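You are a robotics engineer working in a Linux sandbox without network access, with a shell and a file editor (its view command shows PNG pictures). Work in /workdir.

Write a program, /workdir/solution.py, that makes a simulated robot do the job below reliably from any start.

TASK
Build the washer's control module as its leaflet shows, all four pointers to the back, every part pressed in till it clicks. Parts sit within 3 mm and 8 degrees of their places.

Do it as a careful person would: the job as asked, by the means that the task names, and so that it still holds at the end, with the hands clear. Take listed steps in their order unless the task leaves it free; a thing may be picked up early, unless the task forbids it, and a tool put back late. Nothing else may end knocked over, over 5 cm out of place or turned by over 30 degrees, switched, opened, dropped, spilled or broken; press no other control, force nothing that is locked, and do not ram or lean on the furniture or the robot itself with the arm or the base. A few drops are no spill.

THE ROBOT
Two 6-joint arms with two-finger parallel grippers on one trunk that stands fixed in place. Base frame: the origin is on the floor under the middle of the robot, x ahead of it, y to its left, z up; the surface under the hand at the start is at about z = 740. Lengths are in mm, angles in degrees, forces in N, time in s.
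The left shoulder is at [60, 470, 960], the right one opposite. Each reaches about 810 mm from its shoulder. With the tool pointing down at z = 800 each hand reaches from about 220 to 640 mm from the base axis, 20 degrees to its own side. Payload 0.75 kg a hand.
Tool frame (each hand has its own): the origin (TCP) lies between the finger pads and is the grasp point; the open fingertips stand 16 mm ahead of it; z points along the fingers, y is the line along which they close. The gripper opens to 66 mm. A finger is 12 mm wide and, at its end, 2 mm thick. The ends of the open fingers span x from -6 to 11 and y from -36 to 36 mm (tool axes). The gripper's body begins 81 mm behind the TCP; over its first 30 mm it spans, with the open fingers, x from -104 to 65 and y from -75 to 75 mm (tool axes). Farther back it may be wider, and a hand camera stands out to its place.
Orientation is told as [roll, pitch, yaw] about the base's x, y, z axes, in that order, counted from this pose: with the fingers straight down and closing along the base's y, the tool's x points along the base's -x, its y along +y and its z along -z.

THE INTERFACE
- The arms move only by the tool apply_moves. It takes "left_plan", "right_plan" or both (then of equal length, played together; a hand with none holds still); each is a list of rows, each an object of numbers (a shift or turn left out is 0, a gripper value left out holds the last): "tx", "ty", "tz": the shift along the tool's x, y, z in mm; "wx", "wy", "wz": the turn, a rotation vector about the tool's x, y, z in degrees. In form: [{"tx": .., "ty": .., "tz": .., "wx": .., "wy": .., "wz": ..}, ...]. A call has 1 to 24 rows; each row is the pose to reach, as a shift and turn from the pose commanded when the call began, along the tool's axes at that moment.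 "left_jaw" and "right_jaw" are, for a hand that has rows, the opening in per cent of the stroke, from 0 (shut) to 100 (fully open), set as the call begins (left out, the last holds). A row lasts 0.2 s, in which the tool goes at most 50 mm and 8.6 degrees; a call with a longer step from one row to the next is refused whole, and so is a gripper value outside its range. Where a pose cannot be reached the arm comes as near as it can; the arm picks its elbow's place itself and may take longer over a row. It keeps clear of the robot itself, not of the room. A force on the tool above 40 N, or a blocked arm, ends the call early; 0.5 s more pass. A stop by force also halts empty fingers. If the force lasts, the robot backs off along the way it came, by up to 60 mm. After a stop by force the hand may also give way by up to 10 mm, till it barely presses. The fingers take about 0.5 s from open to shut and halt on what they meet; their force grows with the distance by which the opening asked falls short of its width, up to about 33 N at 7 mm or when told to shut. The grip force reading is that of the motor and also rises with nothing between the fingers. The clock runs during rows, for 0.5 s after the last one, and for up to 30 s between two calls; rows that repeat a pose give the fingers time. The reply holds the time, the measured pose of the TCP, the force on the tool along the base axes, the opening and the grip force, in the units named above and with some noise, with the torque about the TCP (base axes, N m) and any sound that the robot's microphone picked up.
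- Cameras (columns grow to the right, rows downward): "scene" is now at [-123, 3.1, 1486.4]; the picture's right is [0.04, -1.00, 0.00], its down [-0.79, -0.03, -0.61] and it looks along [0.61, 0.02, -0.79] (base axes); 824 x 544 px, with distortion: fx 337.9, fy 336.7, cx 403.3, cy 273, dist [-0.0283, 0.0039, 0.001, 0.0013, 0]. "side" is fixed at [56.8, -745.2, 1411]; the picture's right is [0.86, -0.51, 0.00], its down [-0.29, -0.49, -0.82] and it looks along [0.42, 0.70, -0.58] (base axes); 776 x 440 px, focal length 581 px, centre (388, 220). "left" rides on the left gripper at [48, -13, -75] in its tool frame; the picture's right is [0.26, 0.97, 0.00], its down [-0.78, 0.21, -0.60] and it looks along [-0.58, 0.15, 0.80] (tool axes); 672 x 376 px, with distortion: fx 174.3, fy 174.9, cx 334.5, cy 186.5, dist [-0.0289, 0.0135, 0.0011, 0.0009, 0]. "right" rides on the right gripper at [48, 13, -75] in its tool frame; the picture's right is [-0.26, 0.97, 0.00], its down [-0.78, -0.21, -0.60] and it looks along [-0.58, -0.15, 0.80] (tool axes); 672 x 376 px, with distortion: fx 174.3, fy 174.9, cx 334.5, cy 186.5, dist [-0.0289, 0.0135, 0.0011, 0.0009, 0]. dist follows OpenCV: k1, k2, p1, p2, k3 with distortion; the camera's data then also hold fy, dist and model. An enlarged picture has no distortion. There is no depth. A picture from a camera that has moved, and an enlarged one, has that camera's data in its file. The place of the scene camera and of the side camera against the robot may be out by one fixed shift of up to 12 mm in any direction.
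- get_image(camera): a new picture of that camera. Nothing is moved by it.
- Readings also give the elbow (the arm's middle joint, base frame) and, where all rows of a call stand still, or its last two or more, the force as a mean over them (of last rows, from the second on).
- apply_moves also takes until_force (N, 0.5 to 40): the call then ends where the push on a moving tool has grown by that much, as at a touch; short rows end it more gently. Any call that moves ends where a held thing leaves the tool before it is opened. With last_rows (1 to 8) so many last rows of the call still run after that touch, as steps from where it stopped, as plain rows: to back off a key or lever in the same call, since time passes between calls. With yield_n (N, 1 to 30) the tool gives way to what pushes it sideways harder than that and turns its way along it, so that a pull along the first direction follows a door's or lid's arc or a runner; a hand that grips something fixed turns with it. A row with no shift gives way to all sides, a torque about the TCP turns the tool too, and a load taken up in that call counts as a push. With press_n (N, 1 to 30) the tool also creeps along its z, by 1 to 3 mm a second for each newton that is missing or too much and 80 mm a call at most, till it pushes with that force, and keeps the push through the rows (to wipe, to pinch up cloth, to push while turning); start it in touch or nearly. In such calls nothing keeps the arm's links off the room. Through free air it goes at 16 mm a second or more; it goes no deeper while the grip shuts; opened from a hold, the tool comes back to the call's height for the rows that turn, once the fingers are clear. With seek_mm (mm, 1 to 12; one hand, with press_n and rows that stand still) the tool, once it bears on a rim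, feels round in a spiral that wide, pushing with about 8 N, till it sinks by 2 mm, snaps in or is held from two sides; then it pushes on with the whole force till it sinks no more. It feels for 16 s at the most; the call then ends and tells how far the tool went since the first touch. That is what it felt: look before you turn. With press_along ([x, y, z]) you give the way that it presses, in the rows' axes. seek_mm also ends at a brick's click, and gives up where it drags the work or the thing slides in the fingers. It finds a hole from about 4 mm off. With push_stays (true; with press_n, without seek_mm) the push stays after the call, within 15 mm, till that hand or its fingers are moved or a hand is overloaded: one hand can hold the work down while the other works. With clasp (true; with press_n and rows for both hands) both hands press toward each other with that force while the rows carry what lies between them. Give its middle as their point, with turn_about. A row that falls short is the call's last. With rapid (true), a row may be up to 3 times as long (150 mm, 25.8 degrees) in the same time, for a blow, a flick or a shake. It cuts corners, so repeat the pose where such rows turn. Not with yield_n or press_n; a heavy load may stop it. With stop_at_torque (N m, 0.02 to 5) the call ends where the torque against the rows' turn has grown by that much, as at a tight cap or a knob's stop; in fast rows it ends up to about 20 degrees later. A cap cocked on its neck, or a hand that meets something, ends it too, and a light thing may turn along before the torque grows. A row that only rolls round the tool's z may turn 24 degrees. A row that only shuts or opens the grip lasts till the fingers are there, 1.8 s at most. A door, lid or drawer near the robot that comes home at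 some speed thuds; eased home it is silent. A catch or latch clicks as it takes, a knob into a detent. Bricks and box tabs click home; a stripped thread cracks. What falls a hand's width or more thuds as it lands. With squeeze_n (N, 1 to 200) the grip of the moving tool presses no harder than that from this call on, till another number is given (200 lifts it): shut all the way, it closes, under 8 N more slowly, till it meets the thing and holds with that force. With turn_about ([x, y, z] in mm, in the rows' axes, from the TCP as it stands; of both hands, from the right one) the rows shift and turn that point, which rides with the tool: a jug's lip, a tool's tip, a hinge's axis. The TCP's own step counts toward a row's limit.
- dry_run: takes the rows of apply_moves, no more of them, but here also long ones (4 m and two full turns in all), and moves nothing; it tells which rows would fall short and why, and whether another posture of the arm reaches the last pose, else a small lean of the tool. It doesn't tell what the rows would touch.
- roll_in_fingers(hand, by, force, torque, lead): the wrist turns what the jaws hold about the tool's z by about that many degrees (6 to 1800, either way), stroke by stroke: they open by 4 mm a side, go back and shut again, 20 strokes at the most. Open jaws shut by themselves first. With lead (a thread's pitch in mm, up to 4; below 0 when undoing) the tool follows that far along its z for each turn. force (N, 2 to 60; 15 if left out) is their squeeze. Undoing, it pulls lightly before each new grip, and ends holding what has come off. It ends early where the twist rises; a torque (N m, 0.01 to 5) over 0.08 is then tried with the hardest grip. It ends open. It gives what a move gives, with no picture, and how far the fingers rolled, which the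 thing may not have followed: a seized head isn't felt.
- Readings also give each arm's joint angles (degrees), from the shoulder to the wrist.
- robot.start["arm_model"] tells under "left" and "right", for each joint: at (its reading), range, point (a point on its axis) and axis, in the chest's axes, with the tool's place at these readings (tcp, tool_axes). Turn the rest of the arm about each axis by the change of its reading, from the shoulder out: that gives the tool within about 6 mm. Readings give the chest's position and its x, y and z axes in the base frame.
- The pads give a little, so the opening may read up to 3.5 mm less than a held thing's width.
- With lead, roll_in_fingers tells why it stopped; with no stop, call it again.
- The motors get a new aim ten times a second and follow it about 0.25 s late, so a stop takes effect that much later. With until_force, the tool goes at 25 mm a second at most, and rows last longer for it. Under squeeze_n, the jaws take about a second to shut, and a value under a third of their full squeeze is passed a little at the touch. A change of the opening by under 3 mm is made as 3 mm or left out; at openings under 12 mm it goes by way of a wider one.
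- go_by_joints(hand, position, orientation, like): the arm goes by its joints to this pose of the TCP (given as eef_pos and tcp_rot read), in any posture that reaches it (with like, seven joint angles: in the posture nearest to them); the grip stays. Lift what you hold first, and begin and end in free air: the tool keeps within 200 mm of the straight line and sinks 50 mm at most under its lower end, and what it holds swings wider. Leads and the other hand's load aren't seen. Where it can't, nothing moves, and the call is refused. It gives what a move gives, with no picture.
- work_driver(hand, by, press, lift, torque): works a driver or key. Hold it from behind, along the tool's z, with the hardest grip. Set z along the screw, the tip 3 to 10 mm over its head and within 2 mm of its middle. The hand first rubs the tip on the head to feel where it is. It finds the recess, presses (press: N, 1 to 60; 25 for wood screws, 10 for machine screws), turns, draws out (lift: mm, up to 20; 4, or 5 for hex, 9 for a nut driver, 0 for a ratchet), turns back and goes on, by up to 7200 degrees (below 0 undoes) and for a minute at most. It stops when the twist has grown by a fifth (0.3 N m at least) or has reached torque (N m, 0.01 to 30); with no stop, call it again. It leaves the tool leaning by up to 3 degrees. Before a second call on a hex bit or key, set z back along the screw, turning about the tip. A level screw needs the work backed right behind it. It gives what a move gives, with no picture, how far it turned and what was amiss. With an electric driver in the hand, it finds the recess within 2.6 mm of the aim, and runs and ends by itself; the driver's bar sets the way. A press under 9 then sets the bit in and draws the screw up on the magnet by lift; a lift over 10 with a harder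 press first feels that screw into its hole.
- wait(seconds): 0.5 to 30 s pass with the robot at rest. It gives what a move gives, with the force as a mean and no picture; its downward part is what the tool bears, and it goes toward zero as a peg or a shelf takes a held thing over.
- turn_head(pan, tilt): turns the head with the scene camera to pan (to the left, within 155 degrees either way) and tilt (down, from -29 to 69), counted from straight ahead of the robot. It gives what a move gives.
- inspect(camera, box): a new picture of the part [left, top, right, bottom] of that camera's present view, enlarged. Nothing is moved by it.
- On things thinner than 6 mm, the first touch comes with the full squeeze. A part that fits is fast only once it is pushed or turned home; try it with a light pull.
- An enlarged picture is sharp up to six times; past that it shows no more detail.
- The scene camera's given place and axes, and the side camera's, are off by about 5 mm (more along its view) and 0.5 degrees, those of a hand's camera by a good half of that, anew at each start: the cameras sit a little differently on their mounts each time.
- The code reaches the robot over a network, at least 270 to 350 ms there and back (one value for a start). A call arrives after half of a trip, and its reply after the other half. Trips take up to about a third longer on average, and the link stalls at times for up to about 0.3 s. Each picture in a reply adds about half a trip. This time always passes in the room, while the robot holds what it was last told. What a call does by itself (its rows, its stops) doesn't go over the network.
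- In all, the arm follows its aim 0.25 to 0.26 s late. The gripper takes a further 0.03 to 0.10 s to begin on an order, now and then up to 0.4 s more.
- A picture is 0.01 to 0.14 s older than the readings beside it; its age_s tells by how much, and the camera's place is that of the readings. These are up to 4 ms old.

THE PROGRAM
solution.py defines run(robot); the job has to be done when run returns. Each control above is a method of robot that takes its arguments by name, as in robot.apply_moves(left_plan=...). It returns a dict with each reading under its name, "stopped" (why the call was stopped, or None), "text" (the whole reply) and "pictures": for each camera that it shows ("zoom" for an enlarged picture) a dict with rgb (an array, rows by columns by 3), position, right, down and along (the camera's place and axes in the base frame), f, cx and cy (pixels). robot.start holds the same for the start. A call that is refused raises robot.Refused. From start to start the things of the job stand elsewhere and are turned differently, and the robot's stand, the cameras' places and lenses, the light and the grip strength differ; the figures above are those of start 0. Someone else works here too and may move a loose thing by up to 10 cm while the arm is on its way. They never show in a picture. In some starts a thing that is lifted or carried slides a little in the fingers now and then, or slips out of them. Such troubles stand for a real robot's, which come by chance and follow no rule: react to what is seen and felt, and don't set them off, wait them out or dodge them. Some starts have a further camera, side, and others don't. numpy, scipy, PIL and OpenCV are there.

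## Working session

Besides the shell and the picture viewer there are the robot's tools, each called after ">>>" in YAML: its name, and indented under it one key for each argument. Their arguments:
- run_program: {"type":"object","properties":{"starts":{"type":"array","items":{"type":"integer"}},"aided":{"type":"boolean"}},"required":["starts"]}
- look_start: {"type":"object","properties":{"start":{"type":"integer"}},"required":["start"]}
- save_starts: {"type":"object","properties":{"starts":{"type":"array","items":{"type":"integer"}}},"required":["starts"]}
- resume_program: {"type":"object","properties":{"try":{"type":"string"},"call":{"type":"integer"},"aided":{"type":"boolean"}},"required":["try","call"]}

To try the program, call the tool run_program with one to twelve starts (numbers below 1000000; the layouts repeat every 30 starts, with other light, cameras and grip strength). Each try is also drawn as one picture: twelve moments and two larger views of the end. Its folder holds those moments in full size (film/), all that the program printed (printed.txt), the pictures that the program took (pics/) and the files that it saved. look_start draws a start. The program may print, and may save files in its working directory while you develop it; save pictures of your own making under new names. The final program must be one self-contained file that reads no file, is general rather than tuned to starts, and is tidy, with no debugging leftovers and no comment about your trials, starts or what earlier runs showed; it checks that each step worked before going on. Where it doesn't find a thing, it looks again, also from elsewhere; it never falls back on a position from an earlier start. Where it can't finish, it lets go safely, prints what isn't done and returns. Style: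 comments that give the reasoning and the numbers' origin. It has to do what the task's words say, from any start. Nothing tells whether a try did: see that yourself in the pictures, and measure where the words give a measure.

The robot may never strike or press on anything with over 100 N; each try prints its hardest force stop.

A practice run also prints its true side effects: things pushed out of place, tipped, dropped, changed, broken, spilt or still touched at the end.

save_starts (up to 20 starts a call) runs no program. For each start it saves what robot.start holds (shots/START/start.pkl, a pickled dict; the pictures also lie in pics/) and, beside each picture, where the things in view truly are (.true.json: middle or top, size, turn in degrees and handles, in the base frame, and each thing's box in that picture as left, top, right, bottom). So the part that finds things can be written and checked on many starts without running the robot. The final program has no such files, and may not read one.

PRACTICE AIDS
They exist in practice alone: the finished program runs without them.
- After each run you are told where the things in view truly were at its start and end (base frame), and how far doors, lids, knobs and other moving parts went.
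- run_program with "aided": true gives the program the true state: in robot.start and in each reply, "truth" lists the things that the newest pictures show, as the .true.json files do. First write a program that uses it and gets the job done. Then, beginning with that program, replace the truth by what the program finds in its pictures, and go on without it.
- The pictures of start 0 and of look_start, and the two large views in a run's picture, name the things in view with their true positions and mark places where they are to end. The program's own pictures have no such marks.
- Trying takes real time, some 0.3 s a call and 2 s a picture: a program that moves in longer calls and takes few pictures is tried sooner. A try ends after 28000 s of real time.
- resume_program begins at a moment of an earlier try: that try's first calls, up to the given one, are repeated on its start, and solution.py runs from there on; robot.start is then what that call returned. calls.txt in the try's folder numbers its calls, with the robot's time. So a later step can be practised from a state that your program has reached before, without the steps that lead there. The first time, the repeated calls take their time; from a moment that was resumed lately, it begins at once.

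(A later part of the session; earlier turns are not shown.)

```bash
cd /workdir && cat src/g_parts.py
```

```text
# ---------------------------------------------------------------------------------------------
# The relief of all that stands on the table.
# ---------------------------------------------------------------------------------------------

class Relief:
    """Heights in cells of 1 mm. The hand comes down from above, so they tell all it can meet."""

    ORIGIN, SIZE = np.array([200, -640]), (720, 1280)

    def __init__(self, z):
        self.z = np.full(self.SIZE, z, np.float32)  # a level, or another relief's heights

    def add(self, shape, T):
        for corners, planes, _ in shape.solids:
            corners, normals = apply(T, corners), planes[:, :3] @ T[:3, :3].T
            low = np.floor(corners[:, :2].min(0) - self.ORIGIN).astype(int).clip(0, self.SIZE)
            high = np.ceil(corners[:, :2].max(0) - self.ORIGIN + 1).astype(int).clip(0, self.SIZE)
            x = np.arange(low[0], high[0])[:, None] + self.ORIGIN[0] - T[0, 3]
            y = np.arange(low[1], high[1])[None, :] + self.ORIGIN[1] - T[1, 3]
            top, bottom = corners[:, 2].max(), corners[:, 2].min()
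            for (nx, ny, nz), offset in zip(normals, planes[:, 3]):
                # Upright faces count as very steep; 0.3 mm more keeps thin pins from dropping out.
                z = T[2, 3] - (nx * x + ny * y + offset - 0.3 * (1 - abs(nz))) \
                    / (nz if abs(nz) > 1e-3 else 1e-3)
                top, bottom = (top, np.maximum(bottom, z)) if nz < -1e-3 \
                    else (np.minimum(top, z), bottom)
            window = self.z[low[0]:high[0], low[1]:high[1]]
            np.maximum(window, np.where(top >= bottom, top, 0), out=window, casting="unsafe")
        return self

    def grown(self, margin):
        disc = cv2.getStructuringElement(cv2.MORPH_ELLIPSE, (2 * margin + 1,) * 2)
        return Relief(cv2.dilate(self.z, disc))

    def under(self, points):
        i = np.rint(points[..., 0] - self.ORIGIN[0]).astype(int).clip(0, self.SIZE[0] - 1)
        j = np.rint(points[..., 1] - self.ORIGIN[1]).astype(int).clip(0, self.SIZE[1] - 1)
        return self.z[i, j]

    def gap(self, points):
        """How far a set of points, or each of several sets, could sink."""
        return (points[..., 2] - self.under(points)).min(-1)


# ---------------------------------------------------------------------------------------------
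# Finding loose parts: by colour, then by silhouette, then by edges.
# ---------------------------------------------------------------------------------------------

# Colours against white, measured in pictures: the mean and the spread of log(red / green),
# log(blue / green) and log(brightness). The table's wood throws a warm light on what lies on it, so
# black and cream have a second entry for the sides of such parts.
COLOURS = (("mat", (-0.22, 0.12, -0.4), (0.05, 0.04, 0.4)),
           ("wood", (0.16, -0.26, -0.25), (0.05, 0.06, 0.35)),
           ("shadow", (0.21, -0.33, -0.9), (0.06, 0.07, 0.35)),
           ("black", (-0.03, 0.05, -1.55), (0.13, 0.12, 0.33)),
           ("black", (0.13, -0.14, -1.35), (0.08, 0.06, 0.27)),
           ("blue", (-0.56, 0.57, -0.5), (0.15, 0.10, 0.45)),
           ("red", (0.85, -0.06, -0.55), (0.22, 0.08, 0.55)),
           ("orange", (0.46, -0.68, -0.3), (0.08, 0.16, 0.5)),
           ("yellow", (0.11, -0.77, -0.25), (0.06, 0.18, 0.4)),
           ("green", (-0.66, -0.45, -0.6), (0.16, 0.14, 0.45)),
           ("cream", (0.015, -0.12, -0.25), (0.03, 0.04, 0.45)),
           ("cream", (0.06, -0.165, -0.5), (0.035, 0.035, 0.2)),
           ("white", (-0.015, 0.015, -0.1), (0.035, 0.03, 0.3)),
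           ("brass", (0.02, -0.33, -1.1), (0.12, 0.16, 0.4)))
MAT_COLOUR = np.array([0.505, 0.635, 0.725])  # the steadiest measure of a camera's white
NAMES = list(dict.fromkeys(colour[0] for colour in COLOURS)) + ["grey"]
DECOYS = {"display": "red", "jumper": "black"}  # its digits and its loop are no pins
FLOOR, HIDDEN = 100, 101  # more values of a backdrop than the colours' numbers
GRAIN = 0.6               # mm to a pixel while silhouettes are compared


def colour_shares(rgb, white):
    """For each colour, how likely each pixel has it."""
    level = np.log(rgb.astype(np.float32) / np.float32(white) + 0.04)
    features = (level[..., 0] - level[..., 1], level[..., 2] - level[..., 1], level.max(-1))
    odds = collections.defaultdict(float)
    for name, means, spreads in COLOURS:
        square = sum(((f - m) / s) ** 2 for f, m, s in zip(features, means, spreads))
        odds[name] += (1 + square / 8) ** -5.5 / float(np.prod(spreads))  # a bell with wide skirts
    total = sum(odds.values()) + 0.3
    return {name: odd / total for name, odd in odds.items()}


def white_of(views, tray):
    """How white looks to a camera, from the mat in its pictures."""
    grid = apply(tray, [(x, y, 0) for x in range(-200, 90, 8) for y in range(-340, 340, 8)])
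    seen = []
    for view in views:
        uv = view.project(grid)
        seen.append(view.colours(uv[view.inside(uv) & (apply(inverse(view.T), grid)[:, 2] > 0)]))
    rgb = np.vstack(seen)[:, 0]
    return np.median(rgb[(rgb[:, 2] > 1.15 * rgb[:, 0]) & (rgb[:, 1] > 60)], 0) / MAT_COLOUR


def backdrop(view, things):
    """The depths and the colours' numbers that the known things, as (shape, pose), would show."""
    depth = np.full((view.height, view.width), 1e5, np.float32)
    labels = np.full(depth.shape, FLOOR, np.uint8)
    for shape, T in things:
        view.cast(shape, T, depth, labels, lambda c: FLOOR if c == "mat" else NAMES.index(c))
    for shape, T, _ in view.covers:
        view.cast(shape, T, depth, labels, lambda c: HIDDEN)
    labels[view.rgb.max(2) == 0] = HIDDEN  # outside the picture
    return depth, labels


def near_mask(mask, reach):
    return cv2.dilate(mask.astype(np.uint8), np.ones((2 * reach + 1,) * 2, np.uint8)) > 0


class Spot:
    """The surroundings of a point in one view, ready to be compared with poses of a part."""

    def __init__(self, view, point, things, size=76.0):
        self.view = view.facing(point, size, GRAIN)
        self.close = np.linalg.norm(point - view.T[:3, 3]) / view.f < 0.3  # mm to a pixel
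        self.sharp = view.facing(point, size, 0.2 if self.close else 0.3)
        self.shares = colour_shares(self.view.rgb, view.white)
        self.depth, self.behind = backdrop(self.view, things)
        self.maps = {}

    def evidence(self, kind):
        """One layer for each of the kind's colours: from 1 where it shows to -1 where it does not.

        It is near 0 where something else may stand before the part, or would look the same."""
        if kind.name not in self.maps:
            shares, layers = self.shares, []
            hidden = near_mask(self.behind == HIDDEN, 2)
            floor = shares["mat"] + shares["wood"]
            against = np.where(near_mask(self.behind != FLOOR, 1), 0.3, 0.4 + 0.6 * floor)
            for colour in kind.colours:
                p = shares[colour]
                if colour == "brass":  # pins are thin and take on their surroundings' colour
                    own = shares[kind.colour] + shares.get(DECOYS.get(kind.name), 0)
                    p = np.maximum(p, 0.6 * (1 - floor - own).clip(0))
                elif colour == kind.colour:  # across print and highlights
                    p = cv2.morphologyEx(p, cv2.MORPH_CLOSE, np.ones((5, 5), np.uint8))
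                    if self.close:  # a whole face may glare, or lie in the hand's shadow
                        p = np.maximum(p, 0.55 * (1 - floor - shares["shadow"]) * (self.behind == FLOOR))
                same = near_mask(self.behind == NAMES.index(colour), 2)
                layer = np.where(hidden, 0, np.where(same, 0.5 * (p - 0.5).clip(None, 0),
                                                     p - (1 - p) * against))
                # Pins and marks are small but tell which way the part lies: they count more. What
                # the body earns where they are is theirs too, so that they are not a loss.
                layers.append(1.5 * layer + layers[0].clip(0) if layers else layer)
            self.maps[kind.name] = np.dstack(layers).astype(np.float32)
        return self.maps[kind.name]

    def gain(self, kind, T):
        """The area, in square mm, that a pose explains less that which speaks against it."""
        image = np.zeros(self.behind.shape, np.uint8)
        self.view.cast(kind.shape, T, self.depth + 0.5, image, lambda c: 1 + kind.colours.index(c))
        evidence = self.evidence(kind)
        around = near_mask(image, 5) & ~near_mask(image, 2)  # the colour should end with the part
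        return GRAIN ** 2 * (sum(evidence[image == k + 1, k].sum() for k in range(len(kind.colours)))
                             - 0.6 * evidence[around, 0].clip(0).sum())

    def shown(self, kind, T):
        """The share of a pose's silhouette that nothing known hides."""
        images = np.zeros((2, *self.behind.shape), np.uint8)
        for image, depth in zip(images, (self.depth + 0.5, np.full_like(self.depth, 1e5))):
            self.view.cast(kind.shape, T, depth, image, lambda c: 1)
        return images[0, self.behind != HIDDEN].sum() / max(images[1].sum(), 1)

    def slide(self, kind, T, reach):
        """Slides a rough drawing of a pose across the picture: the best gain, its middle's ray."""
        image = np.zeros(self.behind.shape, np.uint8)
        height = apply(inverse(T), self.view.T[:3, 3])[2]
        for corners, _, colour in sorted(kind.shape.solids,  # they are stacked along Z
                                         key=lambda solid: -abs(height - solid[0][:, 2].mean())):
            self.view.paint(image, apply(T, corners), 1 + kind.colours.index(colour))
        u, v, width, height = cv2.boundingRect(image)
        if not width:
            return -np.inf, None
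        left, top = max(u - reach, 0), max(v - reach, 0)
        drawing = image[v:v + height, u:u + width, None] == 1 + np.arange(len(kind.colours))
        gains = cv2.matchTemplate(
            self.evidence(kind)[top:v + height + reach, left:u + width + reach],
            drawing.astype(np.float32), cv2.TM_CCORR)
        _, gain, _, (du, dv) = cv2.minMaxLoc(gains)
        middle = self.view.project(apply(T, kind.middle)) + (left + du - u, top + dv - v)
        return gain * GRAIN ** 2, self.view.rays(middle)


def any_turns(count):
    """Evenly spread orientations, by the super-Fibonacci spiral."""
    s = np.arange(count) + 0.5
    r, a, b = np.sqrt(s / count), 2 * np.pi * s / np.sqrt(2), 2 * np.pi * s / 1.533751168755
    rest = np.sqrt(1 - r ** 2)
    turns = Rotation.from_quat(np.c_[r * np.sin(a), r * np.cos(a), rest * np.sin(b),
                                     rest * np.cos(b)]).as_matrix()
    return turns


def landings(kind, R, eye, ray, relief):
    """The poses, with the part's middle on a ray, in which it just touches what is below."""
    turned = pose(R) @ shift(-kind.middle)
    heights = np.arange(TABLE_HEIGHT + 75, TABLE_HEIGHT, -0.5)
    middles = eye + ray * ((heights - eye[2]) / min(ray[2], -0.1))[:, None]
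    gaps = relief.gap(apply(turned, kind.probes) + middles[:, None])
    touching = np.flatnonzero((gaps[:-1] > 0) & (gaps[1:] <= 0))
    return [shift(middles[k] - EZ * max(gaps[k + 1], -0.5) * (gaps[k] < 1) + ray * 0.3) @ turned
            for k in touching]


def judge(kind, T, spots, spread, covers):
    """Fits a pose by its edges. Returns its worth (square mm explained, on average) and the pose."""
    views = [spot.sharp for spot in spots]
    T, share, _ = fit(views, kind.shape, T, spread, covers, (7, 4, 2.5) if spots[0].close else (5, 3, 2))
    if not spots[0].close:
        return np.mean([spot.gain(kind, T) for spot in spots]) + 0.7 * kind.area * (share - 0.7), T
    # From close by, edges are surer than colours; a part shows about 4 * sqrt(area) mm of them. But
    # they are sharper than a camera's pose is known, so each view may place the part by itself.
    worth = 0.0
    for spot, view in zip(spots, views):
        free = fit([view], kind.shape, T, (2, 2, 2, 3, 3, 3), covers, (4, 2.5, 1.5))[0]
        worth += 0.55 * spot.gain(kind, free) \
            + 0.11 * np.sqrt(kind.area) * sum(support(view, kind, free, covers))
    return worth / len(spots), T


def spread_for(T, across, up, tilt, yaw):
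    """A covariance that is given in the base's axes, in those of a pose."""
    carry = np.kron(np.eye(2), T[:3, :3].T)
    return carry @ np.diag(np.array([across, across, up, tilt, tilt, yaw]) ** 2) @ carry.T


def rest_turns(kind, rests):
    """The orientations of a kind on some of its rests, at all yaws that differ."""
    return [about(2, yaw) @ rest[:3, :3] for k, rest in enumerate(rests)
            for yaw in np.arange(0, 180 if abs(rest[2, 2]) > 0.99 and not kind.round else 360,
                                 12.0 if k == 0 or not kind.round else 45.0)]


def best_pose(kind, spots, point, relief, covers, turns=None, most=10, reach=16):
    """Looks for a part near a point: resting in one of some orientations, or else leaning anyhow."""
    spot, eye, anyhow = spots[0], spots[0].view.T[:3, 3], turns is None
    if anyhow:
        turns = [R for R in any_turns(500 if kind.round else 1400) if kind.round or R[2, 0] > 0]
    slid = [(*spot.slide(kind, pose(R, point) @ shift(-kind.middle), int(reach / GRAIN)), R)
            for R in turns]
    slid.sort(key=lambda item: -item[0])
    found, tried = [], []
    for gain, ray, R in slid[:60]:
        if len(tried) == most or gain < max(0.7 * slid[0][0], 0.1 * kind.area):
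            break
        if any(np.trace(R.T @ other) > 2.87 for other in tried):  # within 20 degrees
            continue
        tried.append(R)
        for T in landings(kind, R, eye, ray, relief):
            if anyhow:
                found.append(judge(kind, T, spots, spread_for(T, 3, 1.5, 12, 12), covers))
                continue
            lowest = apply(T, kind.probes)[:, 2].min()
            if relief.under(apply(T, kind.middle)) > lowest - 1.5:
                worth, T = judge(kind, T, spots, spread_for(T, 2.5, 0.3, 0.7, 8), covers)
                # What is rare has to explain more: lying on top of something, tilted or upside
                # down, or a knob that doesn't stand.
                rarity = 0.07 * (lowest > TABLE_HEIGHT + MAT_HEIGHT + 3) \
                    + (0.12 * (R[2, 2] < 0.9) if kind.round
                       else 0.04 * (R[2, 2] < -0.9 or 0.3 < R[2, 2] < 0.9))
                found.append((worth - rarity * kind.area, T))
    return max(found, key=lambda item: item[0], default=(-np.inf, None))


# ---------------------------------------------------------------------------------------------
# The bench: where everything is believed to be.
# ---------------------------------------------------------------------------------------------

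LEAFLET_X = 165.0  # the leaflet leans back from a foot that is 50 mm or more behind the mat
NEEDED = collections.Counter(name for name, _, _ in itertools.chain(*STEPS))


def sliding(A, B):
    """The level motion that gives pose A the place and the yaw of pose B."""
    return shift(*B[:2, 3]) @ spin(heading(B[:3, 0]) - heading(A[:3, 0])) @ shift(*-A[:2, 3])


class Part:
    def __init__(self, kind, T, worth=1.0):
        self.kind, self.worth = kind, worth  # worth: about 1 for a part in plain sight
        self.holder, self.own = None, T      # what it has been put into, and its pose on that
        self.clicked, self.punches = False, 0

    @property
    def T(self):
        return self.own if self.holder is None else self.holder.T @ self.own

    @property
    def middle(self):
        return apply(self.T, self.kind.middle)

    @property
    def root(self):
        return self if self.holder is None else self.holder.root

    def slide_to(self, T):
        """Takes over the place and the yaw of a pose, with all that it is built into."""
        self.root.own = sliding(self.T, T) @ self.root.own

    def alike(self, T):
        """Of a pose and its half turn, if that is as good, the one nearer to the present pose."""
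        if self.kind.pins and (self.T[:3, :2] * T[:3, :2]).sum() < 0:
            return T @ spin(180)
        return T


class Bench:
    def __init__(self, tray):
        self.level, self.limit = tray[2, 3], tray[0, 3] + LEAFLET_X
        self.stand = Part(Kind("tray", TRAY, [((0, 0, 0), (0, 0, 0))], 0.0), tray)
        self.ground = Relief(self.level - MAT_HEIGHT).add(TRAY, tray)
        self.carriers = {name: Part(kind, tray @ STAND_PLACES[name])
                         for name, kind in CARRIERS.items()}
        self.parts = []
        self.shunned = []  # the (arm, tool pose) at which something has gone wrong
        self.mirages = []  # the (kind, point) of parts that a close look did not find

    @property
    def tray(self):
        return self.stand.T

    def things(self, *without):
        """All that is known, as (shape, pose), but for some parts or carriers."""
        return [(part.kind.shape, part.T) for part in
                [self.stand, *self.carriers.values(), *self.parts] if part not in without]

    def relief(self, *without):
        relief = Relief(self.ground.z)
        for shape, T in self.things(self.stand, *without):
            relief.add(shape, T)
        return relief

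    def clearance(self, points, relief=None, above=1.0):
        """How far points are from all that stands on the mat, and from the mat's edge."""
        z = (relief or self.ground).z - self.level
        free = ((z < above) & (z > -3)).astype(np.uint8)
        return Relief(cv2.distanceTransform(free, cv2.DIST_L2, 5)).under(points)

    def covers(self, view, point, *without, reach=45.0):
        """The solids that may stand between a camera and what is near a point."""
        sight, shape = unit(view.T[:3, 3] - point), Shape()
        for thing, T in self.things(*without):
            for solid in thing.solids:
                corners = apply(T, solid[0]) - point
                radius = np.linalg.norm(np.ptp(corners, axis=0)) / 2
                middle = corners.mean(0)
                if np.linalg.norm(middle - sight * max(middle @ sight, 0)) < radius + reach:
                    single = Shape()
                    single.solids = [solid]
                    shape.add(single, T)
        return [(shape, np.eye(4), 0.0)]

    def identify(self, kinds, views, point, *without, guess=None, relief=None):
        """The part, of one of some kinds, that best explains what views show near a point."""
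        things, relief = self.things(*without), relief or self.relief(*without)
        spots = [Spot(view, point, things) for view in views]
        covers = self.covers(views[0], point, *without)
        found = []
        for kind in kinds:
            for rests, most in ((kind.rests, 6), (kind.tilts, 2)):
                found.append((*best_pose(kind, spots, point, relief, covers,
                                         rest_turns(kind, rests), most), kind))
            for top, _ in NESTS if kind.pins else ():
                T = self.tray @ shift(top)
                if np.linalg.norm(T[:2, 3] - point[:2]) < 25:
                    found.append((*judge(kind, T, spots, (1.5, 2, 0.5, 2, 2, 8), covers), kind))
        if guess is not None:
            kind, T = guess.kind, guess.T
            worth, T = judge(kind, T, spots, spread_for(T, 1.5, 0.5, 2, 4), covers)
            found.append((worth + 0.07 * kind.area, T, kind))
        worth, T, kind = max(found, key=lambda item: item[0])
        if worth < 0.85 * kind.area and (guess is not None or worth > 0.05 * kind.area):
            for kind in kinds:  # leaning on something is rare: it has to explain clearly more
                worth, T = best_pose(kind, spots, point, relief, covers)
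                rarity = 0.16 if kind.round else 0.13 if spots[0].close else 0.09
                found.append((worth - rarity * kind.area, T, kind))
        for _, T, kind in sorted(found, key=lambda item: -item[0])[:3 if spots[0].close else 1]:
            for other in (T @ turn for turn in kind.lookalikes if T is not None):
                if relief.gap(apply(other, kind.probes)) > -4:
                    worth, other = judge(kind, other, spots, spread_for(other, 1.5, 1, 4, 4), covers)
                    found.append((worth - 0.08 * kind.area, other, kind))
        worth, T, kind = max(found, key=lambda item: item[0])
        return Part(kind, T, worth / kind.area)

    def loose(self, name=None):
        return [part for part in self.parts if part.holder is None and name in (None, part.kind.name)]

    def forget(self, part):
        """Drops a small part from the list, so that it will be looked for anew."""
        self.parts = [other for other in self.parts if other is not part]

    def missing(self):
        return NEEDED - collections.Counter(part.kind.name for part in self.parts)

    def patches(self, view, colours):
        """Patches of some colours that nothing known explains, largest first: (colour, point)."""
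        gap = np.linalg.norm(view.T[:3, 3] - view.on_level(
            np.array([view.width, view.height]) / 2, self.level))
        small = view.scaled(min(gap / view.f / 0.9, 1))  # about 0.9 mm to a pixel
        shares, behind = colour_shares(small.rgb, view.white), backdrop(small, self.things())[1]
        found = []
        for colour in colours:
            mask = (shares[colour] > 0.5) & ~near_mask(behind == NAMES.index(colour), 3) \
                & ~near_mask(behind == HIDDEN, 4)
            if colour == "black":  # shadows lie along and under things
                mask &= (shares[colour] > 0.75) & ~near_mask(behind != FLOOR, 3)
            mask = cv2.morphologyEx(mask.astype(np.uint8), cv2.MORPH_OPEN, np.ones((4, 4), np.uint8))
            count, _, stats, middles = cv2.connectedComponentsWithStats(mask)
            for area, uv in zip(stats[1:, cv2.CC_STAT_AREA], middles[1:]):
                point = small.on_level(uv, self.level + 8)
                x, y, _ = apply(inverse(self.tray), point)
                if 25 < area < 6000 and -262 < x < 230 and abs(y) < 480 \
                        and self.ground.under(point) < self.level + 25:
                    found.append((area, colour, point))
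        return [item[1:] for item in sorted(found, key=lambda item: -item[0])]

    def built(self, holder, *without):
        """A carrier's shape with all that has been put into it, and those parts."""
        shape, parts = Shape().add(holder.kind.shape, np.eye(4)), []
        for part in [*self.carriers.values(), *self.parts]:
            if part.holder is holder and part not in without:
                inner, more = self.built(part, *without)
                shape.add(inner, part.own, 0.5)
                parts += [part, *more]
        return shape, parts

    def review(self, view, held=None):
        """Follows the tray and the carriers to where a view shows them, and forgets the loose
        parts that are not where they were."""
        self.follow_tray(view)
        for carrier in self.carriers.values():
            if carrier.holder is None and carrier is not held:
                self.follow(carrier, view)
        for part in self.loose():
            if part is not held:
                spot = Spot(view, part.middle, self.things(part))
                worth, _ = judge(part.kind, part.T, [spot], spread_for(part.T, 1.5, 0.5, 1.5, 4),
                                 self.covers(view, part.middle, part))
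                shown = spot.shown(part.kind, part.T)
                if shown > 0.35 and worth < (0.5 * shown - 0.25) * part.kind.area:
                    print("forgets", part.kind.name, worth / part.kind.area, shown)  # DEV
                    self.forget(part)

    def follow_tray(self, view):
        """The tray is loose too, and what lies on it goes along."""
        covers = [(shape, T, 1.0) for shape, T in self.things(self.stand)]
        T, share, _ = refit([view], TRAY, self.tray, (5, 5, 0.2, 0.05, 0.05, 1), covers, 0.8)
        if share < 0.7:
            T, share, _ = search(view, TRAY, self.tray, 150, (8, 8, 0.2, 0.05, 0.05, 2), covers)
        off, turned = distance(T, self.tray)
        print("follows tray %.2f" % share, motion_of(inverse(self.tray) @ T))  # DEV
        if share > 0.6 and (off > 0.8 or turned > 0.15):
            change = sliding(self.tray, T)
            for part in [*self.carriers.values(), *self.parts]:
                if part.holder is None and self.ground.under(part.middle) > self.level - 1:
                    part.own = change @ part.own
            self.stand.own = change @ self.tray
            self.ground = Relief(self.level - MAT_HEIGHT).add(TRAY, self.tray)

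    def follow(self, carrier, view):
        shape = self.built(carrier)[0]
        T, share, _ = refit([view], shape, carrier.T, (3, 3, 0.5, 0.4, 0.4, 2), enough=0.8)
        print("follows %s %.2f" % (carrier.kind.name, share), motion_of(inverse(carrier.T) @ T))  # DEV
        if share > 0.75:
            carrier.slide_to(T)
            return
        # Someone has moved it, or it has fallen: it may lie on the mat, or lean on something.
        found, low = [(T, share)], self.level - shape.corners[:, 2].min()
        for z in (low, low + 10) if carrier.kind.entry else (low,):
            guesses = [shift(*carrier.T[:2, 3], z) @ spin(turn) for turn in range(-180, 180, 4)]
            for _, guess in slide(view.scaled(0.4), shape, guesses, 150, stride=2)[:4]:
                guess = shift(view.on_level(view.project(guess[:3, 3]), z)) \
                    @ spin(heading(guess[:3, 0]))
                found.append(refit([view], shape, guess, (5, 5, 0.7, 1, 1, 4), enough=0.8)[:2])
                T, share, _ = refit([view], shape, guess, (5, 5, 4, 5, 8, 4), enough=0.8)
                found.append((T, share - 0.05))
        T, share = max(found, key=lambda item: item[1])
        print("   search %.2f" % share, motion_of(inverse(carrier.T) @ T))  # DEV
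        if share > found[0][1] + 0.03 and share > 0.62:
            carrier.own = T
        elif found[0][1] > 0.62:
            carrier.slide_to(found[0][0])

    def discover(self, view):
        """Adds the missing parts that a view shows."""
        for _ in range(3):  # parts that touch make one patch: each round takes one of them
            missing, relief = self.missing(), self.relief()
            kinds = [KINDS[name] for name in missing]
            found = [self.identify([kind for kind in kinds if kind.colour == colour], [view], point,
                                   relief=relief)
                     for colour, point in self.patches(view, {kind.colour for kind in kinds})]
            count = len(self.parts)
            for part in sorted(found, key=lambda part: -part.worth * part.kind.area ** 0.3):
                if self.credible(part) and self.missing()[part.kind.name] and all(
                        np.linalg.norm(np.cross(other.middle - part.middle,
                                                unit(part.middle - view.T[:3, 3]))) > 10
                        for other in self.parts):
                    self.parts.append(part)
            if count == len(self.parts) or not self.missing():
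                return

    def credible(self, part):
        """Whether a sighting is worth a close look. Shadows and the wood's grain can pass for black
        and cream; for the bright colours a glimpse will do, unless it has misled before."""
        if part.worth < 0.22:
            return False
        misled = any(kind is part.kind and np.linalg.norm(point - part.middle) < 15
                     for kind, point in self.mirages)
        return part.worth > (0.55 if misled else 0.36 * (part.kind.colour in ("black", "cream", "white")))
```

```bash
cd /workdir && cat src/e_arm.py; cat xdev.py
```

```text
# ---------------------------------------------------------------------------------------------
# The arms: kinematics, what their readings are out by, and moves that allow for their friction.
# ---------------------------------------------------------------------------------------------

class Trouble(Exception):
    """A step did not go as planned; the job looks again and goes on from what it sees."""


# Link lengths and joint ranges as robot.start["arm_model"] gives them. The ranges keep a margin of
# 6 degrees, but for the shoulder's forward end, which is needed for the farthest parts.
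UPPER_ARM, ELBOW_OFFSET, FOREARM, HAND = 300.0, 59.55, 300.0, 200.0
JOINT_LOW = np.array([-169, -98, 8, -169, -99, -169.0])
JOINT_HIGH = np.array([169, 69, 172, 169, 120, 169.0])
LINK_TO_TOOL = np.array([[0, 0, 1.0], [0, 1, 0], [-1, 0, 0]])
HAND_BULK = np.array([corner for box in HAND_BOXES + (((-25, -25, -230), (25, 25, -170)),)
                      for corner in itertools.product(*zip(*box))], float)
JOINT_GIVE = np.array([0.3, 0.2, 0.2, 0.5, 0.25, 0.5])  # degrees per N m, measured by pressing
STROKE = 66.0
ROW_STEP, ROW_TURN = 46.0, 8.0  # a little under what one row may do


def about(axis, angles):
    """Rotation matrices about the x, y or z axis, for an array of angles."""
    c, s = np.cos(np.radians(angles)), np.sin(np.radians(angles))
    R = np.zeros(np.shape(angles) + (3, 3))
    i, j = (axis + 1) % 3, (axis + 2) % 3
    R[..., axis, axis], R[..., i, i], R[..., j, j], R[..., j, i], R[..., i, j] = 1, c, c, s, -s
    return R


def between(A, B, count):
    """Poses on the straight way from A to B, B included."""
    way = turn_of(inverse(A) @ B)
    return [pose(A[:3, :3] @ rot(way * k / count), A[:3, 3] + (B[:3, 3] - A[:3, 3]) * k / count)
            for k in range(1, count + 1)]


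def rows_needed(A, B, step=ROW_STEP, turn=ROW_TURN):
    length, angle = distance(A, B)
    return int(max(length / step, angle / turn)) + 1


class Arm:
    """One arm. Joint angles and poses are the true ones unless they are called read or aimed."""

    def __init__(self, robot, name):
        self.robot, self.name, self.side = robot, name, (1 if name == "right" else -1)
        model = robot.start["arm_model"][name]
        self.shoulder = np.array(robot.start["chest position"]).round() + model["point"][1]
        self.offsets = np.zeros(6)  # true less read joint angles
        self.base = np.eye(4)       # the arm's true stand against its given one
        self.mount = np.eye(4)      # the camera's true place against its given one, in tool axes
        self.picture = robot.start["pictures"][name]
        self.clicks = 0             # how often something was heard to snap in
        self.take(robot.start)
        self.camera = inverse(self.given_pose(self.read)) @ View(self.picture).T
        self.aim = self.given_pose(self.read)
        self.white = np.full(3, 200.0)  # how white looks to its camera
        self.learnt = np.zeros((2, 6))  # what the lag is out by, turning backward and forward
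        self.load = 0.0                 # the weight in the fingers, in N
        self.limit = np.inf             # the x that the hand's body stays before as it travels

    # Kinematics

    def forward(self, q):
        return self.base @ self.given_pose(q)

    def joints(self, T):
        return self.given_joints(inverse(self.base) @ T)

    def given_pose(self, q):
        """The tool's pose as the robot reckons it."""
        q, s = np.asarray(q, float), self.side
        R = about(2, s * q[0]) @ about(1, q[1])
        place = self.shoulder + R @ (ELBOW_OFFSET, 0, UPPER_ARM)
        R = R @ about(1, q[2] - 90)
        place = place + R[:, 0] * FOREARM
        R = R @ about(0, s * q[3]) @ about(1, q[4]) @ about(0, s * q[5])
        return pose(R @ LINK_TO_TOOL, place + R[:, 0] * HAND)

    def given_joints(self, T):
        """The joint angles of one pose or many, elbow up and wrist bent down; NaN out of reach."""
        wrist = T[..., :3, 3] - HAND * T[..., :3, 2] - self.shoulder
        waist = np.degrees(np.arctan2(wrist[..., 1], wrist[..., 0]))
        upper, skew = np.hypot(UPPER_ARM, ELBOW_OFFSET), np.degrees(np.arctan2(ELBOW_OFFSET,
                                                                              UPPER_ARM))
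        cosine = ((wrist ** 2).sum(-1) - upper ** 2 - FOREARM ** 2) / (2 * upper * FOREARM)
        bend = np.arccos(np.where(np.abs(cosine) < 1, cosine, np.nan))
        lean = np.degrees(np.arctan2(np.hypot(wrist[..., 0], wrist[..., 1]), wrist[..., 2])
                          - np.arctan2(FOREARM * np.sin(bend), upper + FOREARM * np.cos(bend)))
        forearm = about(2, waist) @ about(1, lean + np.degrees(bend) - 90)
        M = np.swapaxes(forearm, -1, -2) @ T[..., :3, :3] @ LINK_TO_TOOL.T
        return np.stack([self.side * waist, lean - skew, np.degrees(bend) + skew,
                         self.side * np.degrees(np.arctan2(M[..., 1, 0], -M[..., 2, 0])),
                         np.degrees(np.arccos(M[..., 0, 0].clip(-1, 1))),
                         self.side * np.degrees(np.arctan2(M[..., 0, 1], M[..., 0, 2]))], -1)

    def strain(self, T, slack=0.0):
        """0 for an easy pose, more toward a straight elbow or wrist, infinite out of reach.

        A slack of 1 uses up some of the safety margins."""
        q = self.joints(T)
        read = q - self.offsets
        with np.errstate(invalid="ignore"):
            fits = ((read > JOINT_LOW - 2 * slack) & (read < JOINT_HIGH + 2 * slack)).all(-1)
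            fits &= (q[..., 2] > 29 - 5 * slack) & (q[..., 4] > 12 - 3 * slack) \
                & (np.abs(q[..., 3]) < 115 + 15 * slack)
        # The robot keeps its hands off its own stand, which reaches to about x = 180 and z = 830,
        # and off the arm's foot.
        bulk = np.einsum("...ij,kj->...ki", T[..., :3, :3], HAND_BULK) + T[..., None, :3, 3]
        fits &= ~(((bulk[..., 0] < 200 - 7 * slack) & (bulk[..., 2] < 855 - 7 * slack))
                  | (np.linalg.norm((bulk - self.shoulder)[..., :2], axis=-1) < 130 - 7 * slack)
                  ).any(-1)
        cost = ((48 - q[..., 2]).clip(0) / 14) ** 2 + ((30 - q[..., 4]).clip(0) / 14) ** 2 \
            + ((np.abs(q[..., 3]) - 70).clip(0) / 35) ** 2 + ((read[..., 1] - 62).clip(0) / 5) ** 2
        return np.where(fits, cost, np.inf)

    def jacobian(self, q):
        """The TCP's shift (mm) and turn (degrees) in base axes for a degree of each joint."""
        T = self.forward(q)
        moved = [self.forward(q + 0.01 * step) for step in np.eye(6)]
        return 100 * np.array([np.r_[M[:3, 3] - T[:3, 3], turn_of(M @ inverse(T))]
                               for M in moved]).T

    def torques(self, q):
        """Each joint's torque, in N m, that pushes the TCP down with 1 N."""
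        return -self.jacobian(q)[2] * 180 / np.pi / 1000

    def lag(self, q, way):
        """Aim less reading of joints that turn backward (-1) or forward (1), or rest easy (0).

        Weight bends the joints, and friction gives each a play in which it sticks. For the shoulder
        both grow with the wrist's reach. The figures are fitted to aims and readings in free air."""
        lean, bend = np.radians(q[1:3])
        reach = (ELBOW_OFFSET * np.cos(lean) + UPPER_ARM * np.sin(lean)
                 + FOREARM * np.sin(lean + bend)) / 1000
        middle = self.learnt.mean(0) + (0, -0.3 - 2.2 * reach, -0.45, 0, 0.1, 0)
        play = (self.learnt[1] - self.learnt[0]) / 2 \
            + (0.15, 0.4 + 1.5 * reach, 0.48, 0.13, 0.27, 0.13)
        sag = JOINT_GIVE * self.torques(q) * self.load if self.load else 0
        return middle + play * way - sag

    def aim_at(self, q, way=0.0):
        return self.given_pose(q - self.offsets + self.lag(q, way))

    # Readings

    def take(self, reply):
        self.reply = reply
        self.clicks += "snap" in reply.get("text", "")
        turn = Rotation.from_euler("xyz", reply[self.name + "_tcp_rot"], degrees=True).as_matrix()
        self.read = self.given_joints(pose(turn @ TOOL_DOWN, reply[self.name + "_eef_pos"]))
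        if np.isnan(self.read).any():
            self.read = np.delete(reply[self.name + "_joint angles"], 2)
        self.opening = reply[self.name + "_opening"]
        self.force = np.array(reply[self.name + "_contact_force"], float)

    @property
    def q(self):
        return self.read + self.offsets

    @property
    def T(self):
        return self.forward(self.q)

    def look(self, point, size):
        """An enlarged picture that spans size mm, top to bottom, around a point."""
        eye = self.eye(self.read)
        view = View(self.robot.inspect(camera=self.name, box=zoom_box(
            self.picture, apply(inverse(eye), point), size))["pictures"]["zoom"])
        # The picture's own pose is a millimetre off the readings, so these alone are used.
        view.read, view.opening, view.white = self.read, self.opening, self.white
        self.locate(view)
        return view

    def eye(self, read):
        return self.forward(read + self.offsets) @ self.mount @ self.camera

    def locate(self, view):
        """Gives a picture of this hand's camera its true pose, and the fingers that stand in it."""
        view.tool, view.T = self.forward(view.read + self.offsets), self.eye(view.read)
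        view.covers = [(fingers_shape(view.opening), view.tool, 1.5)]

    # Moves

    def play(self, aims, opening=None):
        """Sends aimed poses as rows, in as few calls as may be. The opening is in mm."""
        if np.isnan(aims).any():
            raise Trouble(f"the {self.name} arm's way leads out of its reach")
        rows = []
        for before, aim in zip([self.aim, *aims], aims):
            rows += between(before, aim, rows_needed(before, aim))
        while rows:
            back = inverse(self.aim)
            count = next((k for k, row in enumerate(rows[:24]) if
                          k and np.linalg.norm(turn_of(back @ row)) > 160), min(len(rows), 24))
            plan = {self.name + "_plan": [
                dict(zip(("tx", "ty", "tz", "wx", "wy", "wz"), motion_of(back @ row).tolist()))
                for row in rows[:count]]}
            if opening is not None:
                plan[self.name + "_jaw"] = float(np.clip(100 * opening / STROKE, 0, 100))
            self.take(self.robot.apply_moves(**plan))
            self.aim, rows = rows[count - 1], rows[count:]
            if self.reply["stopped"]:
                self.aim = self.aim_at(self.q)
                raise Trouble(f"the {self.name} arm was stopped: {self.reply['stopped']}")

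    def follow(self, path, opening=None, learn=True):
        """Goes through a list of joint angles, and learns from where the arm comes to rest.

        The slack is taken up first, so that all joints start together. At the end the aim returns
        to the middle of the play: otherwise the joints would creep on."""
        steps = np.diff([self.q, *path], axis=0)
        ways = (steps / 0.06).clip(-1, 1)
        aims = [self.aim_at(q, way) for q, way in zip([self.q, *path], [ways[0], *ways])]
        self.play(aims + aims[-1:] * 2 + [self.aim_at(path[-1])], opening)
        print("      follow", len(aims), (self.forward(path[-1]) - self.T)[:3, 3], path[-1] - self.q, ways[-1])  # DEV
        if distance(self.forward(path[-1]), self.T)[0] > 20:
            raise Trouble(f"the {self.name} arm fell short")
        if learn and not self.load:
            miss = (path[-1] - self.q).clip(-0.5, 0.5)
            self.learnt += 0.1 * miss * [steps[-1] < -0.3, steps[-1] > 0.3]

    def line(self, start, end, step=40.0):
        """The joint angles along the straight way between two poses."""
        return list(self.joints(np.array(between(start, end, rows_needed(start, end, step, 7.0)))))

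    def glide(self, *poses, step=40.0, opening=None, learn=True):
        """Goes straight from pose to pose, by at most step mm in a row."""
        self.follow([q for A, B in zip([self.T, *poses], poses) for q in self.line(A, B, step)],
                    opening, learn)

    def settle(self, T, point=TIP, tolerance=(0.7, 0.7, 0.9), tries=6):
        """Corrects until a point that rides with the tool is where the pose T has it.

        Each move errs by some tenths of a millimetre, so this may take a few."""
        extra = np.zeros(6)
        for attempt in range(tries + 1):
            miss = apply(T, point) - apply(self.T, point)
            print("      settle", miss, round(distance(T, self.T)[1], 2))  # DEV
            close = np.linalg.norm(miss / tolerance) < 1 and distance(T, self.T)[1] < 1.0
            if close or attempt == tries:
                return close
            # Keep the small turn that the tool has: then fewer joints have to reverse.
            turned = self.T if distance(T, self.T)[1] < 0.6 else T
            goal = self.joints(shift(apply(T, point) - apply(turned, point)) @ turned)
            way = ((goal - self.q) / 0.06).clip(-1, 1)
            self.play([self.aim_at(goal + extra, way)] * 3 + [self.aim_at(goal + extra)])
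            # A joint's miss is mostly chance up to 0.35 degrees, and mostly lasting beyond that.
            miss = goal - self.q
            extra = (extra + 0.7 * miss - 0.45 * miss.clip(-0.35, 0.35)).clip(-1.2, 1.2)

    def cleared(self, T, height):
        """A pose raised until the whole hand is above a height, and drawn back from the limit."""
        bulk = apply(T, HAND_BULK)
        lowest = min(bulk[:, 2].min(), apply(T, TIP)[2])
        return shift(min(self.limit - bulk[:, 0].max(), 0), 0, max(height - lowest, 0)) @ T

    def travel(self, T, height, opening=None):
        """Goes up until the hand is above a height, over to a pose, and down to it."""
        here = self.T
        start, end = self.cleared(here, height), self.cleared(T, height)
        first, last = self.joints(start), self.joints(end)
        if np.isnan(first + last).any():
            raise Trouble(f"the {self.name} arm cannot rise far enough")
        path = self.line(here, start) if distance(here, start)[0] > 1 else []
        # Between the two, the joints turn evenly and the hand is raised where that makes it dip.
        count = max(rows_needed(start, end, 38.0, 7.0), int(np.abs(last - first).max() / 9) + 1)
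        for k in range(1, count + 1):
            q = first + (last - first) * k / count
            raised = self.joints(self.cleared(self.forward(q), height))
            path.append(raised if np.abs(raised - q).max() < 30 else q)
        if distance(end, T)[0] > 1:
            path += self.line(end, T, 25.0)
        self.follow(path, opening)

    def jump(self, T):
        """Goes to a pose in free air by the robot's own means, which makes the aim known again."""
        angles = Rotation.from_matrix(T[:3, :3] @ TOOL_DOWN).as_euler("xyz", degrees=True)
        self.take(self.robot.go_by_joints(hand=self.name, position=T[:3, 3].tolist(),
                                          orientation=angles.tolist(),
                                          like=np.insert(self.given_joints(T), 2, 0).tolist()))
        self.aim = T

    def pushing(self, q, force, aside=(0.0, 0.0)):
        """The aim that pushes down with a force from the joint angles q, or from beside them.

        The joints give like springs, so each is aimed ahead by what its share of the force needs.
        Aiming the tool straight down instead would push sideways nearly as hard. Only the shoulder
        has to overcome its friction; the other joints stay in the middle of their play."""
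        step = np.linalg.solve(self.jacobian(q), np.r_[aside, 0, 0, 0, 0])
        way = (step / 0.06).clip(-1, 1)
        way[1] = 1
        return self.aim_at(q + step + JOINT_GIVE * self.torques(q) * force, way)

    def arc(self):
        """How the fingertips move, for each mm that they sink, if only the shoulder turns."""
        swing = self.jacobian(self.q)[:, 1]
        way = swing[:3] + np.cross(np.radians(swing[3:]), self.T[:3, :3] @ TIP)
        return way / -way[2], 1 / -way[2]

    def dip(self, depth):
        """Sinks by the shoulder alone. The other joints stay stuck, so that none of them errs."""
        alone = np.eye(6)[1]
        q, turn = self.q, alone * depth * self.arc()[1]
        self.play([self.aim_at(q + turn * share, alone) for share in (0, 0.5, 1, 1, 1)])

    def relax(self, opening=None, rows=2):
        """Rests where it is, pushing on nothing, and sets the opening meanwhile."""
        self.play([self.aim_at(self.q)] * rows, opening)


def zoom_box(picture, point, size):
    """The box in a camera's plain picture that spans size mm around a point in its axes."""
    height, width = picture["rgb"].shape[:2]
    flat = point[:2] / max(point[2], 1.0)
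    k1, k2 = picture["dist"][:2] if picture.get("dist") is not None else (0, 0)
    square = min(flat @ flat, 4.0)
    centre = flat * (1 + k1 * square + k2 * square ** 2) * picture["f"] \
        + (picture["cx"], picture["cy"])
    span = size * picture["f"] * np.linalg.norm(point) / max(point[2], 1.0) ** 2
    half = np.array([width, height]) / 2 * np.clip(span / height, 1 / 6, 0.9)
    centre = np.clip(centre, half, np.array([width, height]) - half)
    return np.r_[centre - half, centre + half].round().astype(int).tolist()
import pickle, time, os, re, json, glob
np.set_printoptions(precision=2,suppress=True,linewidth=200)
def save(view,name,**extra):
    cv2.imwrite(name+'.png',view.rgb[...,::-1])
    pickle.dump(dict({k:v for k,v in vars(view).items() if k not in('rgb','image','covers')},**extra),open(name+'.vw','wb'))
T0,LIMIT=time.time(),4300
class Tap:
    """counts calls"""
    def __init__(self,robot,n=0): self.robot=robot; self.n=n; self.start=robot.start; self.Refused=robot.Refused; self.clock=0; self.truth={}; self.latest=[]
    def __getattr__(self,name):
        f=getattr(self.robot,name)
        def call(**k):
            if time.time()-T0>LIMIT: raise RuntimeError('out of real time')
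            self.n+=1; r=f(**k); self.clock=r.get('clock',self.clock)
            if r.get('truth'): self.latest=r['truth'] if isinstance(r['truth'],list) else r['truth'].get('things',[])
            h=re.findall(r'heard[^\n]*',r.get('text',''))
            if h: print('      [%d %s] %s'%(self.n,name,h))
            return r
        return call
def start_number():
    m=re.search(r'start(\d+)',os.getcwd()); return int(m.group(1)) if m else -1
DEV=dict(job=None,shots=True)
def shot(view,label,*things):
    if not DEV['shots']: return
    im=None
    for shape,T in things: im=draw(view,shape,T,view.covers,im)
    n=DEV['job'].robot.n
    cv2.imwrite('s%04d_%s.jpg'%(n,label.replace(' ','_')),view.rgb[...,::-1] if im is None else im)
    print('      shot',n)
NM={'nylon clip':'clip','jumper plug':'jumper','plug-in fuse':'fuse','display module':'display','cycle dial':'dial','option knob':'knob'}
def true_tray():
    if 'tray' not in DEV:
        try:
            T=[t for f in glob.glob('/workdir/shots/%d/pics/*.true.json'%(start_number()%30)) for t in json.load(open(f))['things']]
            mb=[t for t in T if t['name'].startswith('main')][0]['centre']; DEV['tray']=np.array([mb[0]-36,mb[1]-230,751.])
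        except Exception: DEV['tray']=None
    return DEV['tray']
def truth_of(hands,kind,T):
    L=[t for t in DEV['job'].robot.latest if NM.get(t['name'],t['name'])==kind.name]
    if not L or true_tray() is None: return ''
    c=apply(inverse(hands.bench.tray)@T,(0,0,(kind.height-kind.pins)/2))+true_tray()
    t=min(L,key=lambda t:np.linalg.norm(t['centre']-c))
    return 'TRUTH err %s tilt %.0f/%d'%((c-t['centre']).round(1),angle_between(T[:3,2],EZ),t['tilt'])+(' yaw %.0f/%d'%(heading(T[:3,0]),wrap(t['yaw']+90)) if kind.round else '')
def cache_file(arm): return '/workdir/cache/n%d_%s.pkl'%(start_number(),arm.name)
def cached_calibration(arm):
    if not os.path.exists(cache_file(arm)): return False
    tray,arm.offsets,arm.mount,base,arm.learnt,arm.white=pickle.load(open(cache_file(arm),'rb'))
    arm.base=DEV['job'].bench.tray@inverse(tray)@base; return True
def cache_calibration(arm):
    pickle.dump((DEV['job'].bench.tray,arm.offsets,arm.mount,arm.base,arm.learnt,arm.white),open(cache_file(arm),'wb'))
    print('calibrated',arm.name,arm.offsets,motion_of(arm.mount),arm.learnt.ravel())
def dev_survey(job,view):
    b=job.bench; n=job.robot.n
    im=None
    for shape,T in b.things(b.stand): im=draw(view,shape,T,(),im)
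    cv2.imwrite('s%04d_survey.jpg'%n,im)
    dev_save(view,'survey',state=bench_state(b))
    print('SURVEY',n,'missing',dict(b.missing()))
    for p in b.loose():
        t=truth_of(job.hands,p.kind,p.T); m=re.match(r'TRUTH err \[(.*)\] tilt (\d+)/(\d+)',t)
        if p.worth<.6 or m and (np.linalg.norm([float(x) for x in m.group(1).split()])>2.5 or abs(int(m.group(2))-int(m.group(3)))>8): print('   doubtful',p.kind.name,'%.2f'%p.worth,apply(inverse(b.tray),p.middle).round(0),t)
def dev_sweep(job,view):
    b=job.bench; im=None
    for shape,T in b.things(b.stand): im=draw(view,shape,T,(),im)
    cv2.imwrite('s%04d_sweep.jpg'%job.robot.n,im); print('SWEEP',job.robot.n,'missing',dict(b.missing())); dev_save(view,'sweep',state=bench_state(b))
def bench_state(b): return dict(tray=b.tray,parts=[(p.kind.name,p.own,p.worth,None if p.holder is None else p.holder.kind.name,p.clicked) for p in [*b.carriers.values(),*b.parts]])
def dev_save(view,label,**extra):
    if not DEV['shots']: return
    d={k:v for k,v in vars(view).items() if k not in('rgb','image','covers')}
    pickle.dump(dict(d,jpg=cv2.imencode('.jpg',view.rgb[...,::-1],[cv2.IMWRITE_JPEG_QUALITY,95,cv2.IMWRITE_JPEG_SAMPLING_FACTOR,cv2.IMWRITE_JPEG_SAMPLING_FACTOR_444])[1],truth=DEV['job'].robot.latest,**extra),open('v%04d_%s.pkl'%(DEV['job'].robot.n,label),'wb'))
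def dev_hold(hold,view,found):
    kind=hold.part.kind; hands=DEV['job'].hands; expected=view.tool@inverse(hold.expected); w=hold.others; T=found.T
    print("    hold%s %.2f %s w %.0f lead %.0f open %.1f"%(' SLID' if hold.slid else '',found.share,motion_of(inverse(expected)@T).round(1),w[0].support,max(w[2]),hold.arm.opening),truth_of(hands,kind,T),truth_of(hands,kind,expected) if hold.slid else '')
    dev_save(view,'hold',kind=kind.name,expected=expected,found=T,slid=T,tray=hands.bench.tray)
    if hold.slid or found.share<.7: shot(view,'hold',(kind.shape,T))
def dev_find(hands,part,views):
    b=hands.bench; dev_save(views[0],'find',state=bench_state(b),index=[*b.carriers.values(),*b.parts].index(part),kind=part.kind.name,tray=b.tray,point=part.middle)
def dev_seat(hands,part,view,home,T):
    b=hands.bench; dev_save(view,'seat',state=bench_state(b),index=[*b.carriers.values(),*b.parts].index(part),kind=part.kind.name,tray=b.tray,home=home,found=T)
def dev_plan(job,route,move):
    if move is None: print('  PLAN none for',route.part.kind.name); return
    t=move.target; G=move.grasp; tray=inverse(job.bench.tray)
    print('  PLAN[%d %.0fs]'%(job.robot.n,job.robot.clock),'held' if job.hands.hold else 'pick',route.part.kind.name,move.arm.name,'%.1f'%move.cost,'at',apply(tray,route.part.middle).round(0),'lean %.0f>%.0f'%(angle_between((route.part.T@G)[:3,2],-EZ),angle_between((t.T@G)[:3,2],-EZ)),'close','XYZ'[np.abs(G[:3,1]).argmax()],'tip',apply(G,TIP).round(1),'->','mat' if t.holder is None else t.holder.kind.name,apply(tray,t.T[:3,3]).round(0))
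ARMKEYS='offsets mount base learnt white aim read opening load limit clicks camera picture shoulder side name force'.split()
def checkpoint(job,place):
    print('PLACE[%d %.0fs cpu %.0f real %.0f]'%(job.robot.n,job.robot.clock,time.process_time(),time.time()-T0),place[0],tuple(float(x) for x in place[2]))
    if job.hands.hold is not None or not DEV['shots']: return
    b=job.bench; allp=[*b.carriers.values(),*b.parts]
    st=dict(n=job.robot.n,arms=[{k:getattr(a,k) for k in ARMKEYS} for a in job.arms],tray=b.tray,head=job.head,picture=job.picture,berth=job.berth,
        parts=[(p.kind.name,p.own,p.worth,None if p.holder is None else p.holder.kind.name,p.clicked) for p in allp])
    for d in [st['picture']]+[a['picture'] for a in st['arms']]: pass
    def slim(p): return dict(p,rgb=np.broadcast_to(np.uint8(0),p['rgb'].shape).shape)
    st['picture']=slim(st['picture'])
    for a in st['arms']: a['picture']=slim(a['picture'])
    pickle.dump(st,open('ck%04d.pkl'%job.robot.n,'wb'))
def restore(robot,f):
    st=pickle.load(open(f,'rb')); job=Job.__new__(Job); job.robot=robot; robot.n=st['n']; job.tables,job.troubles={},0
    def fat(p): return dict(p,rgb=np.zeros(p['rgb'],np.uint8))
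    job.arms=[]
    for d in st['arms']:
        a=Arm.__new__(Arm); vars(a).update(d); a.robot=robot; a.picture=fat(d['picture']); job.arms.append(a)
    job.head,job.picture,job.berth=st['head'],fat(st['picture']),st['berth']
    b=job.bench=Bench(st['tray']); job.hands=Hands(job.arms,b); b.limit=job.arms[0].limit
    for name,own,worth,holder,clicked in st['parts']:
        p=b.carriers[name] if name in CARRIERS else Part(KINDS[name],own,worth)
        p.own,p.clicked,p.holder=own,clicked,holder and b.carriers[holder]
        if name in KINDS: b.parts.append(p)
    return job
def run(robot):
    import contextlib, traceback
    robot=Tap(robot)
    with open('log.txt','w',buffering=1) as f, contextlib.redirect_stdout(f):
        try:
            if robot.start.get('clock',0)>1:
                job=DEV['job']=restore(robot,open('/workdir/resume_%d.txt'%start_number()).read().strip())
                for place in job.undone(list(itertools.chain(*PLACES)))[:1]: checkpoint(job,place); job.attempt(job.fill,*place)
            else:
                job=DEV['job']=Job(robot); job.prepare()
            job.build(); job.recover(); job.survey()
        except Exception: traceback.print_exc(file=f)
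    job=DEV['job']; left=job.undone(list(itertools.chain(*PLACES)))
    print('calls',robot.n,'troubles',job.troubles,'cpu %.0f'%time.process_time(),'undone',[p[0] for p in left])
```

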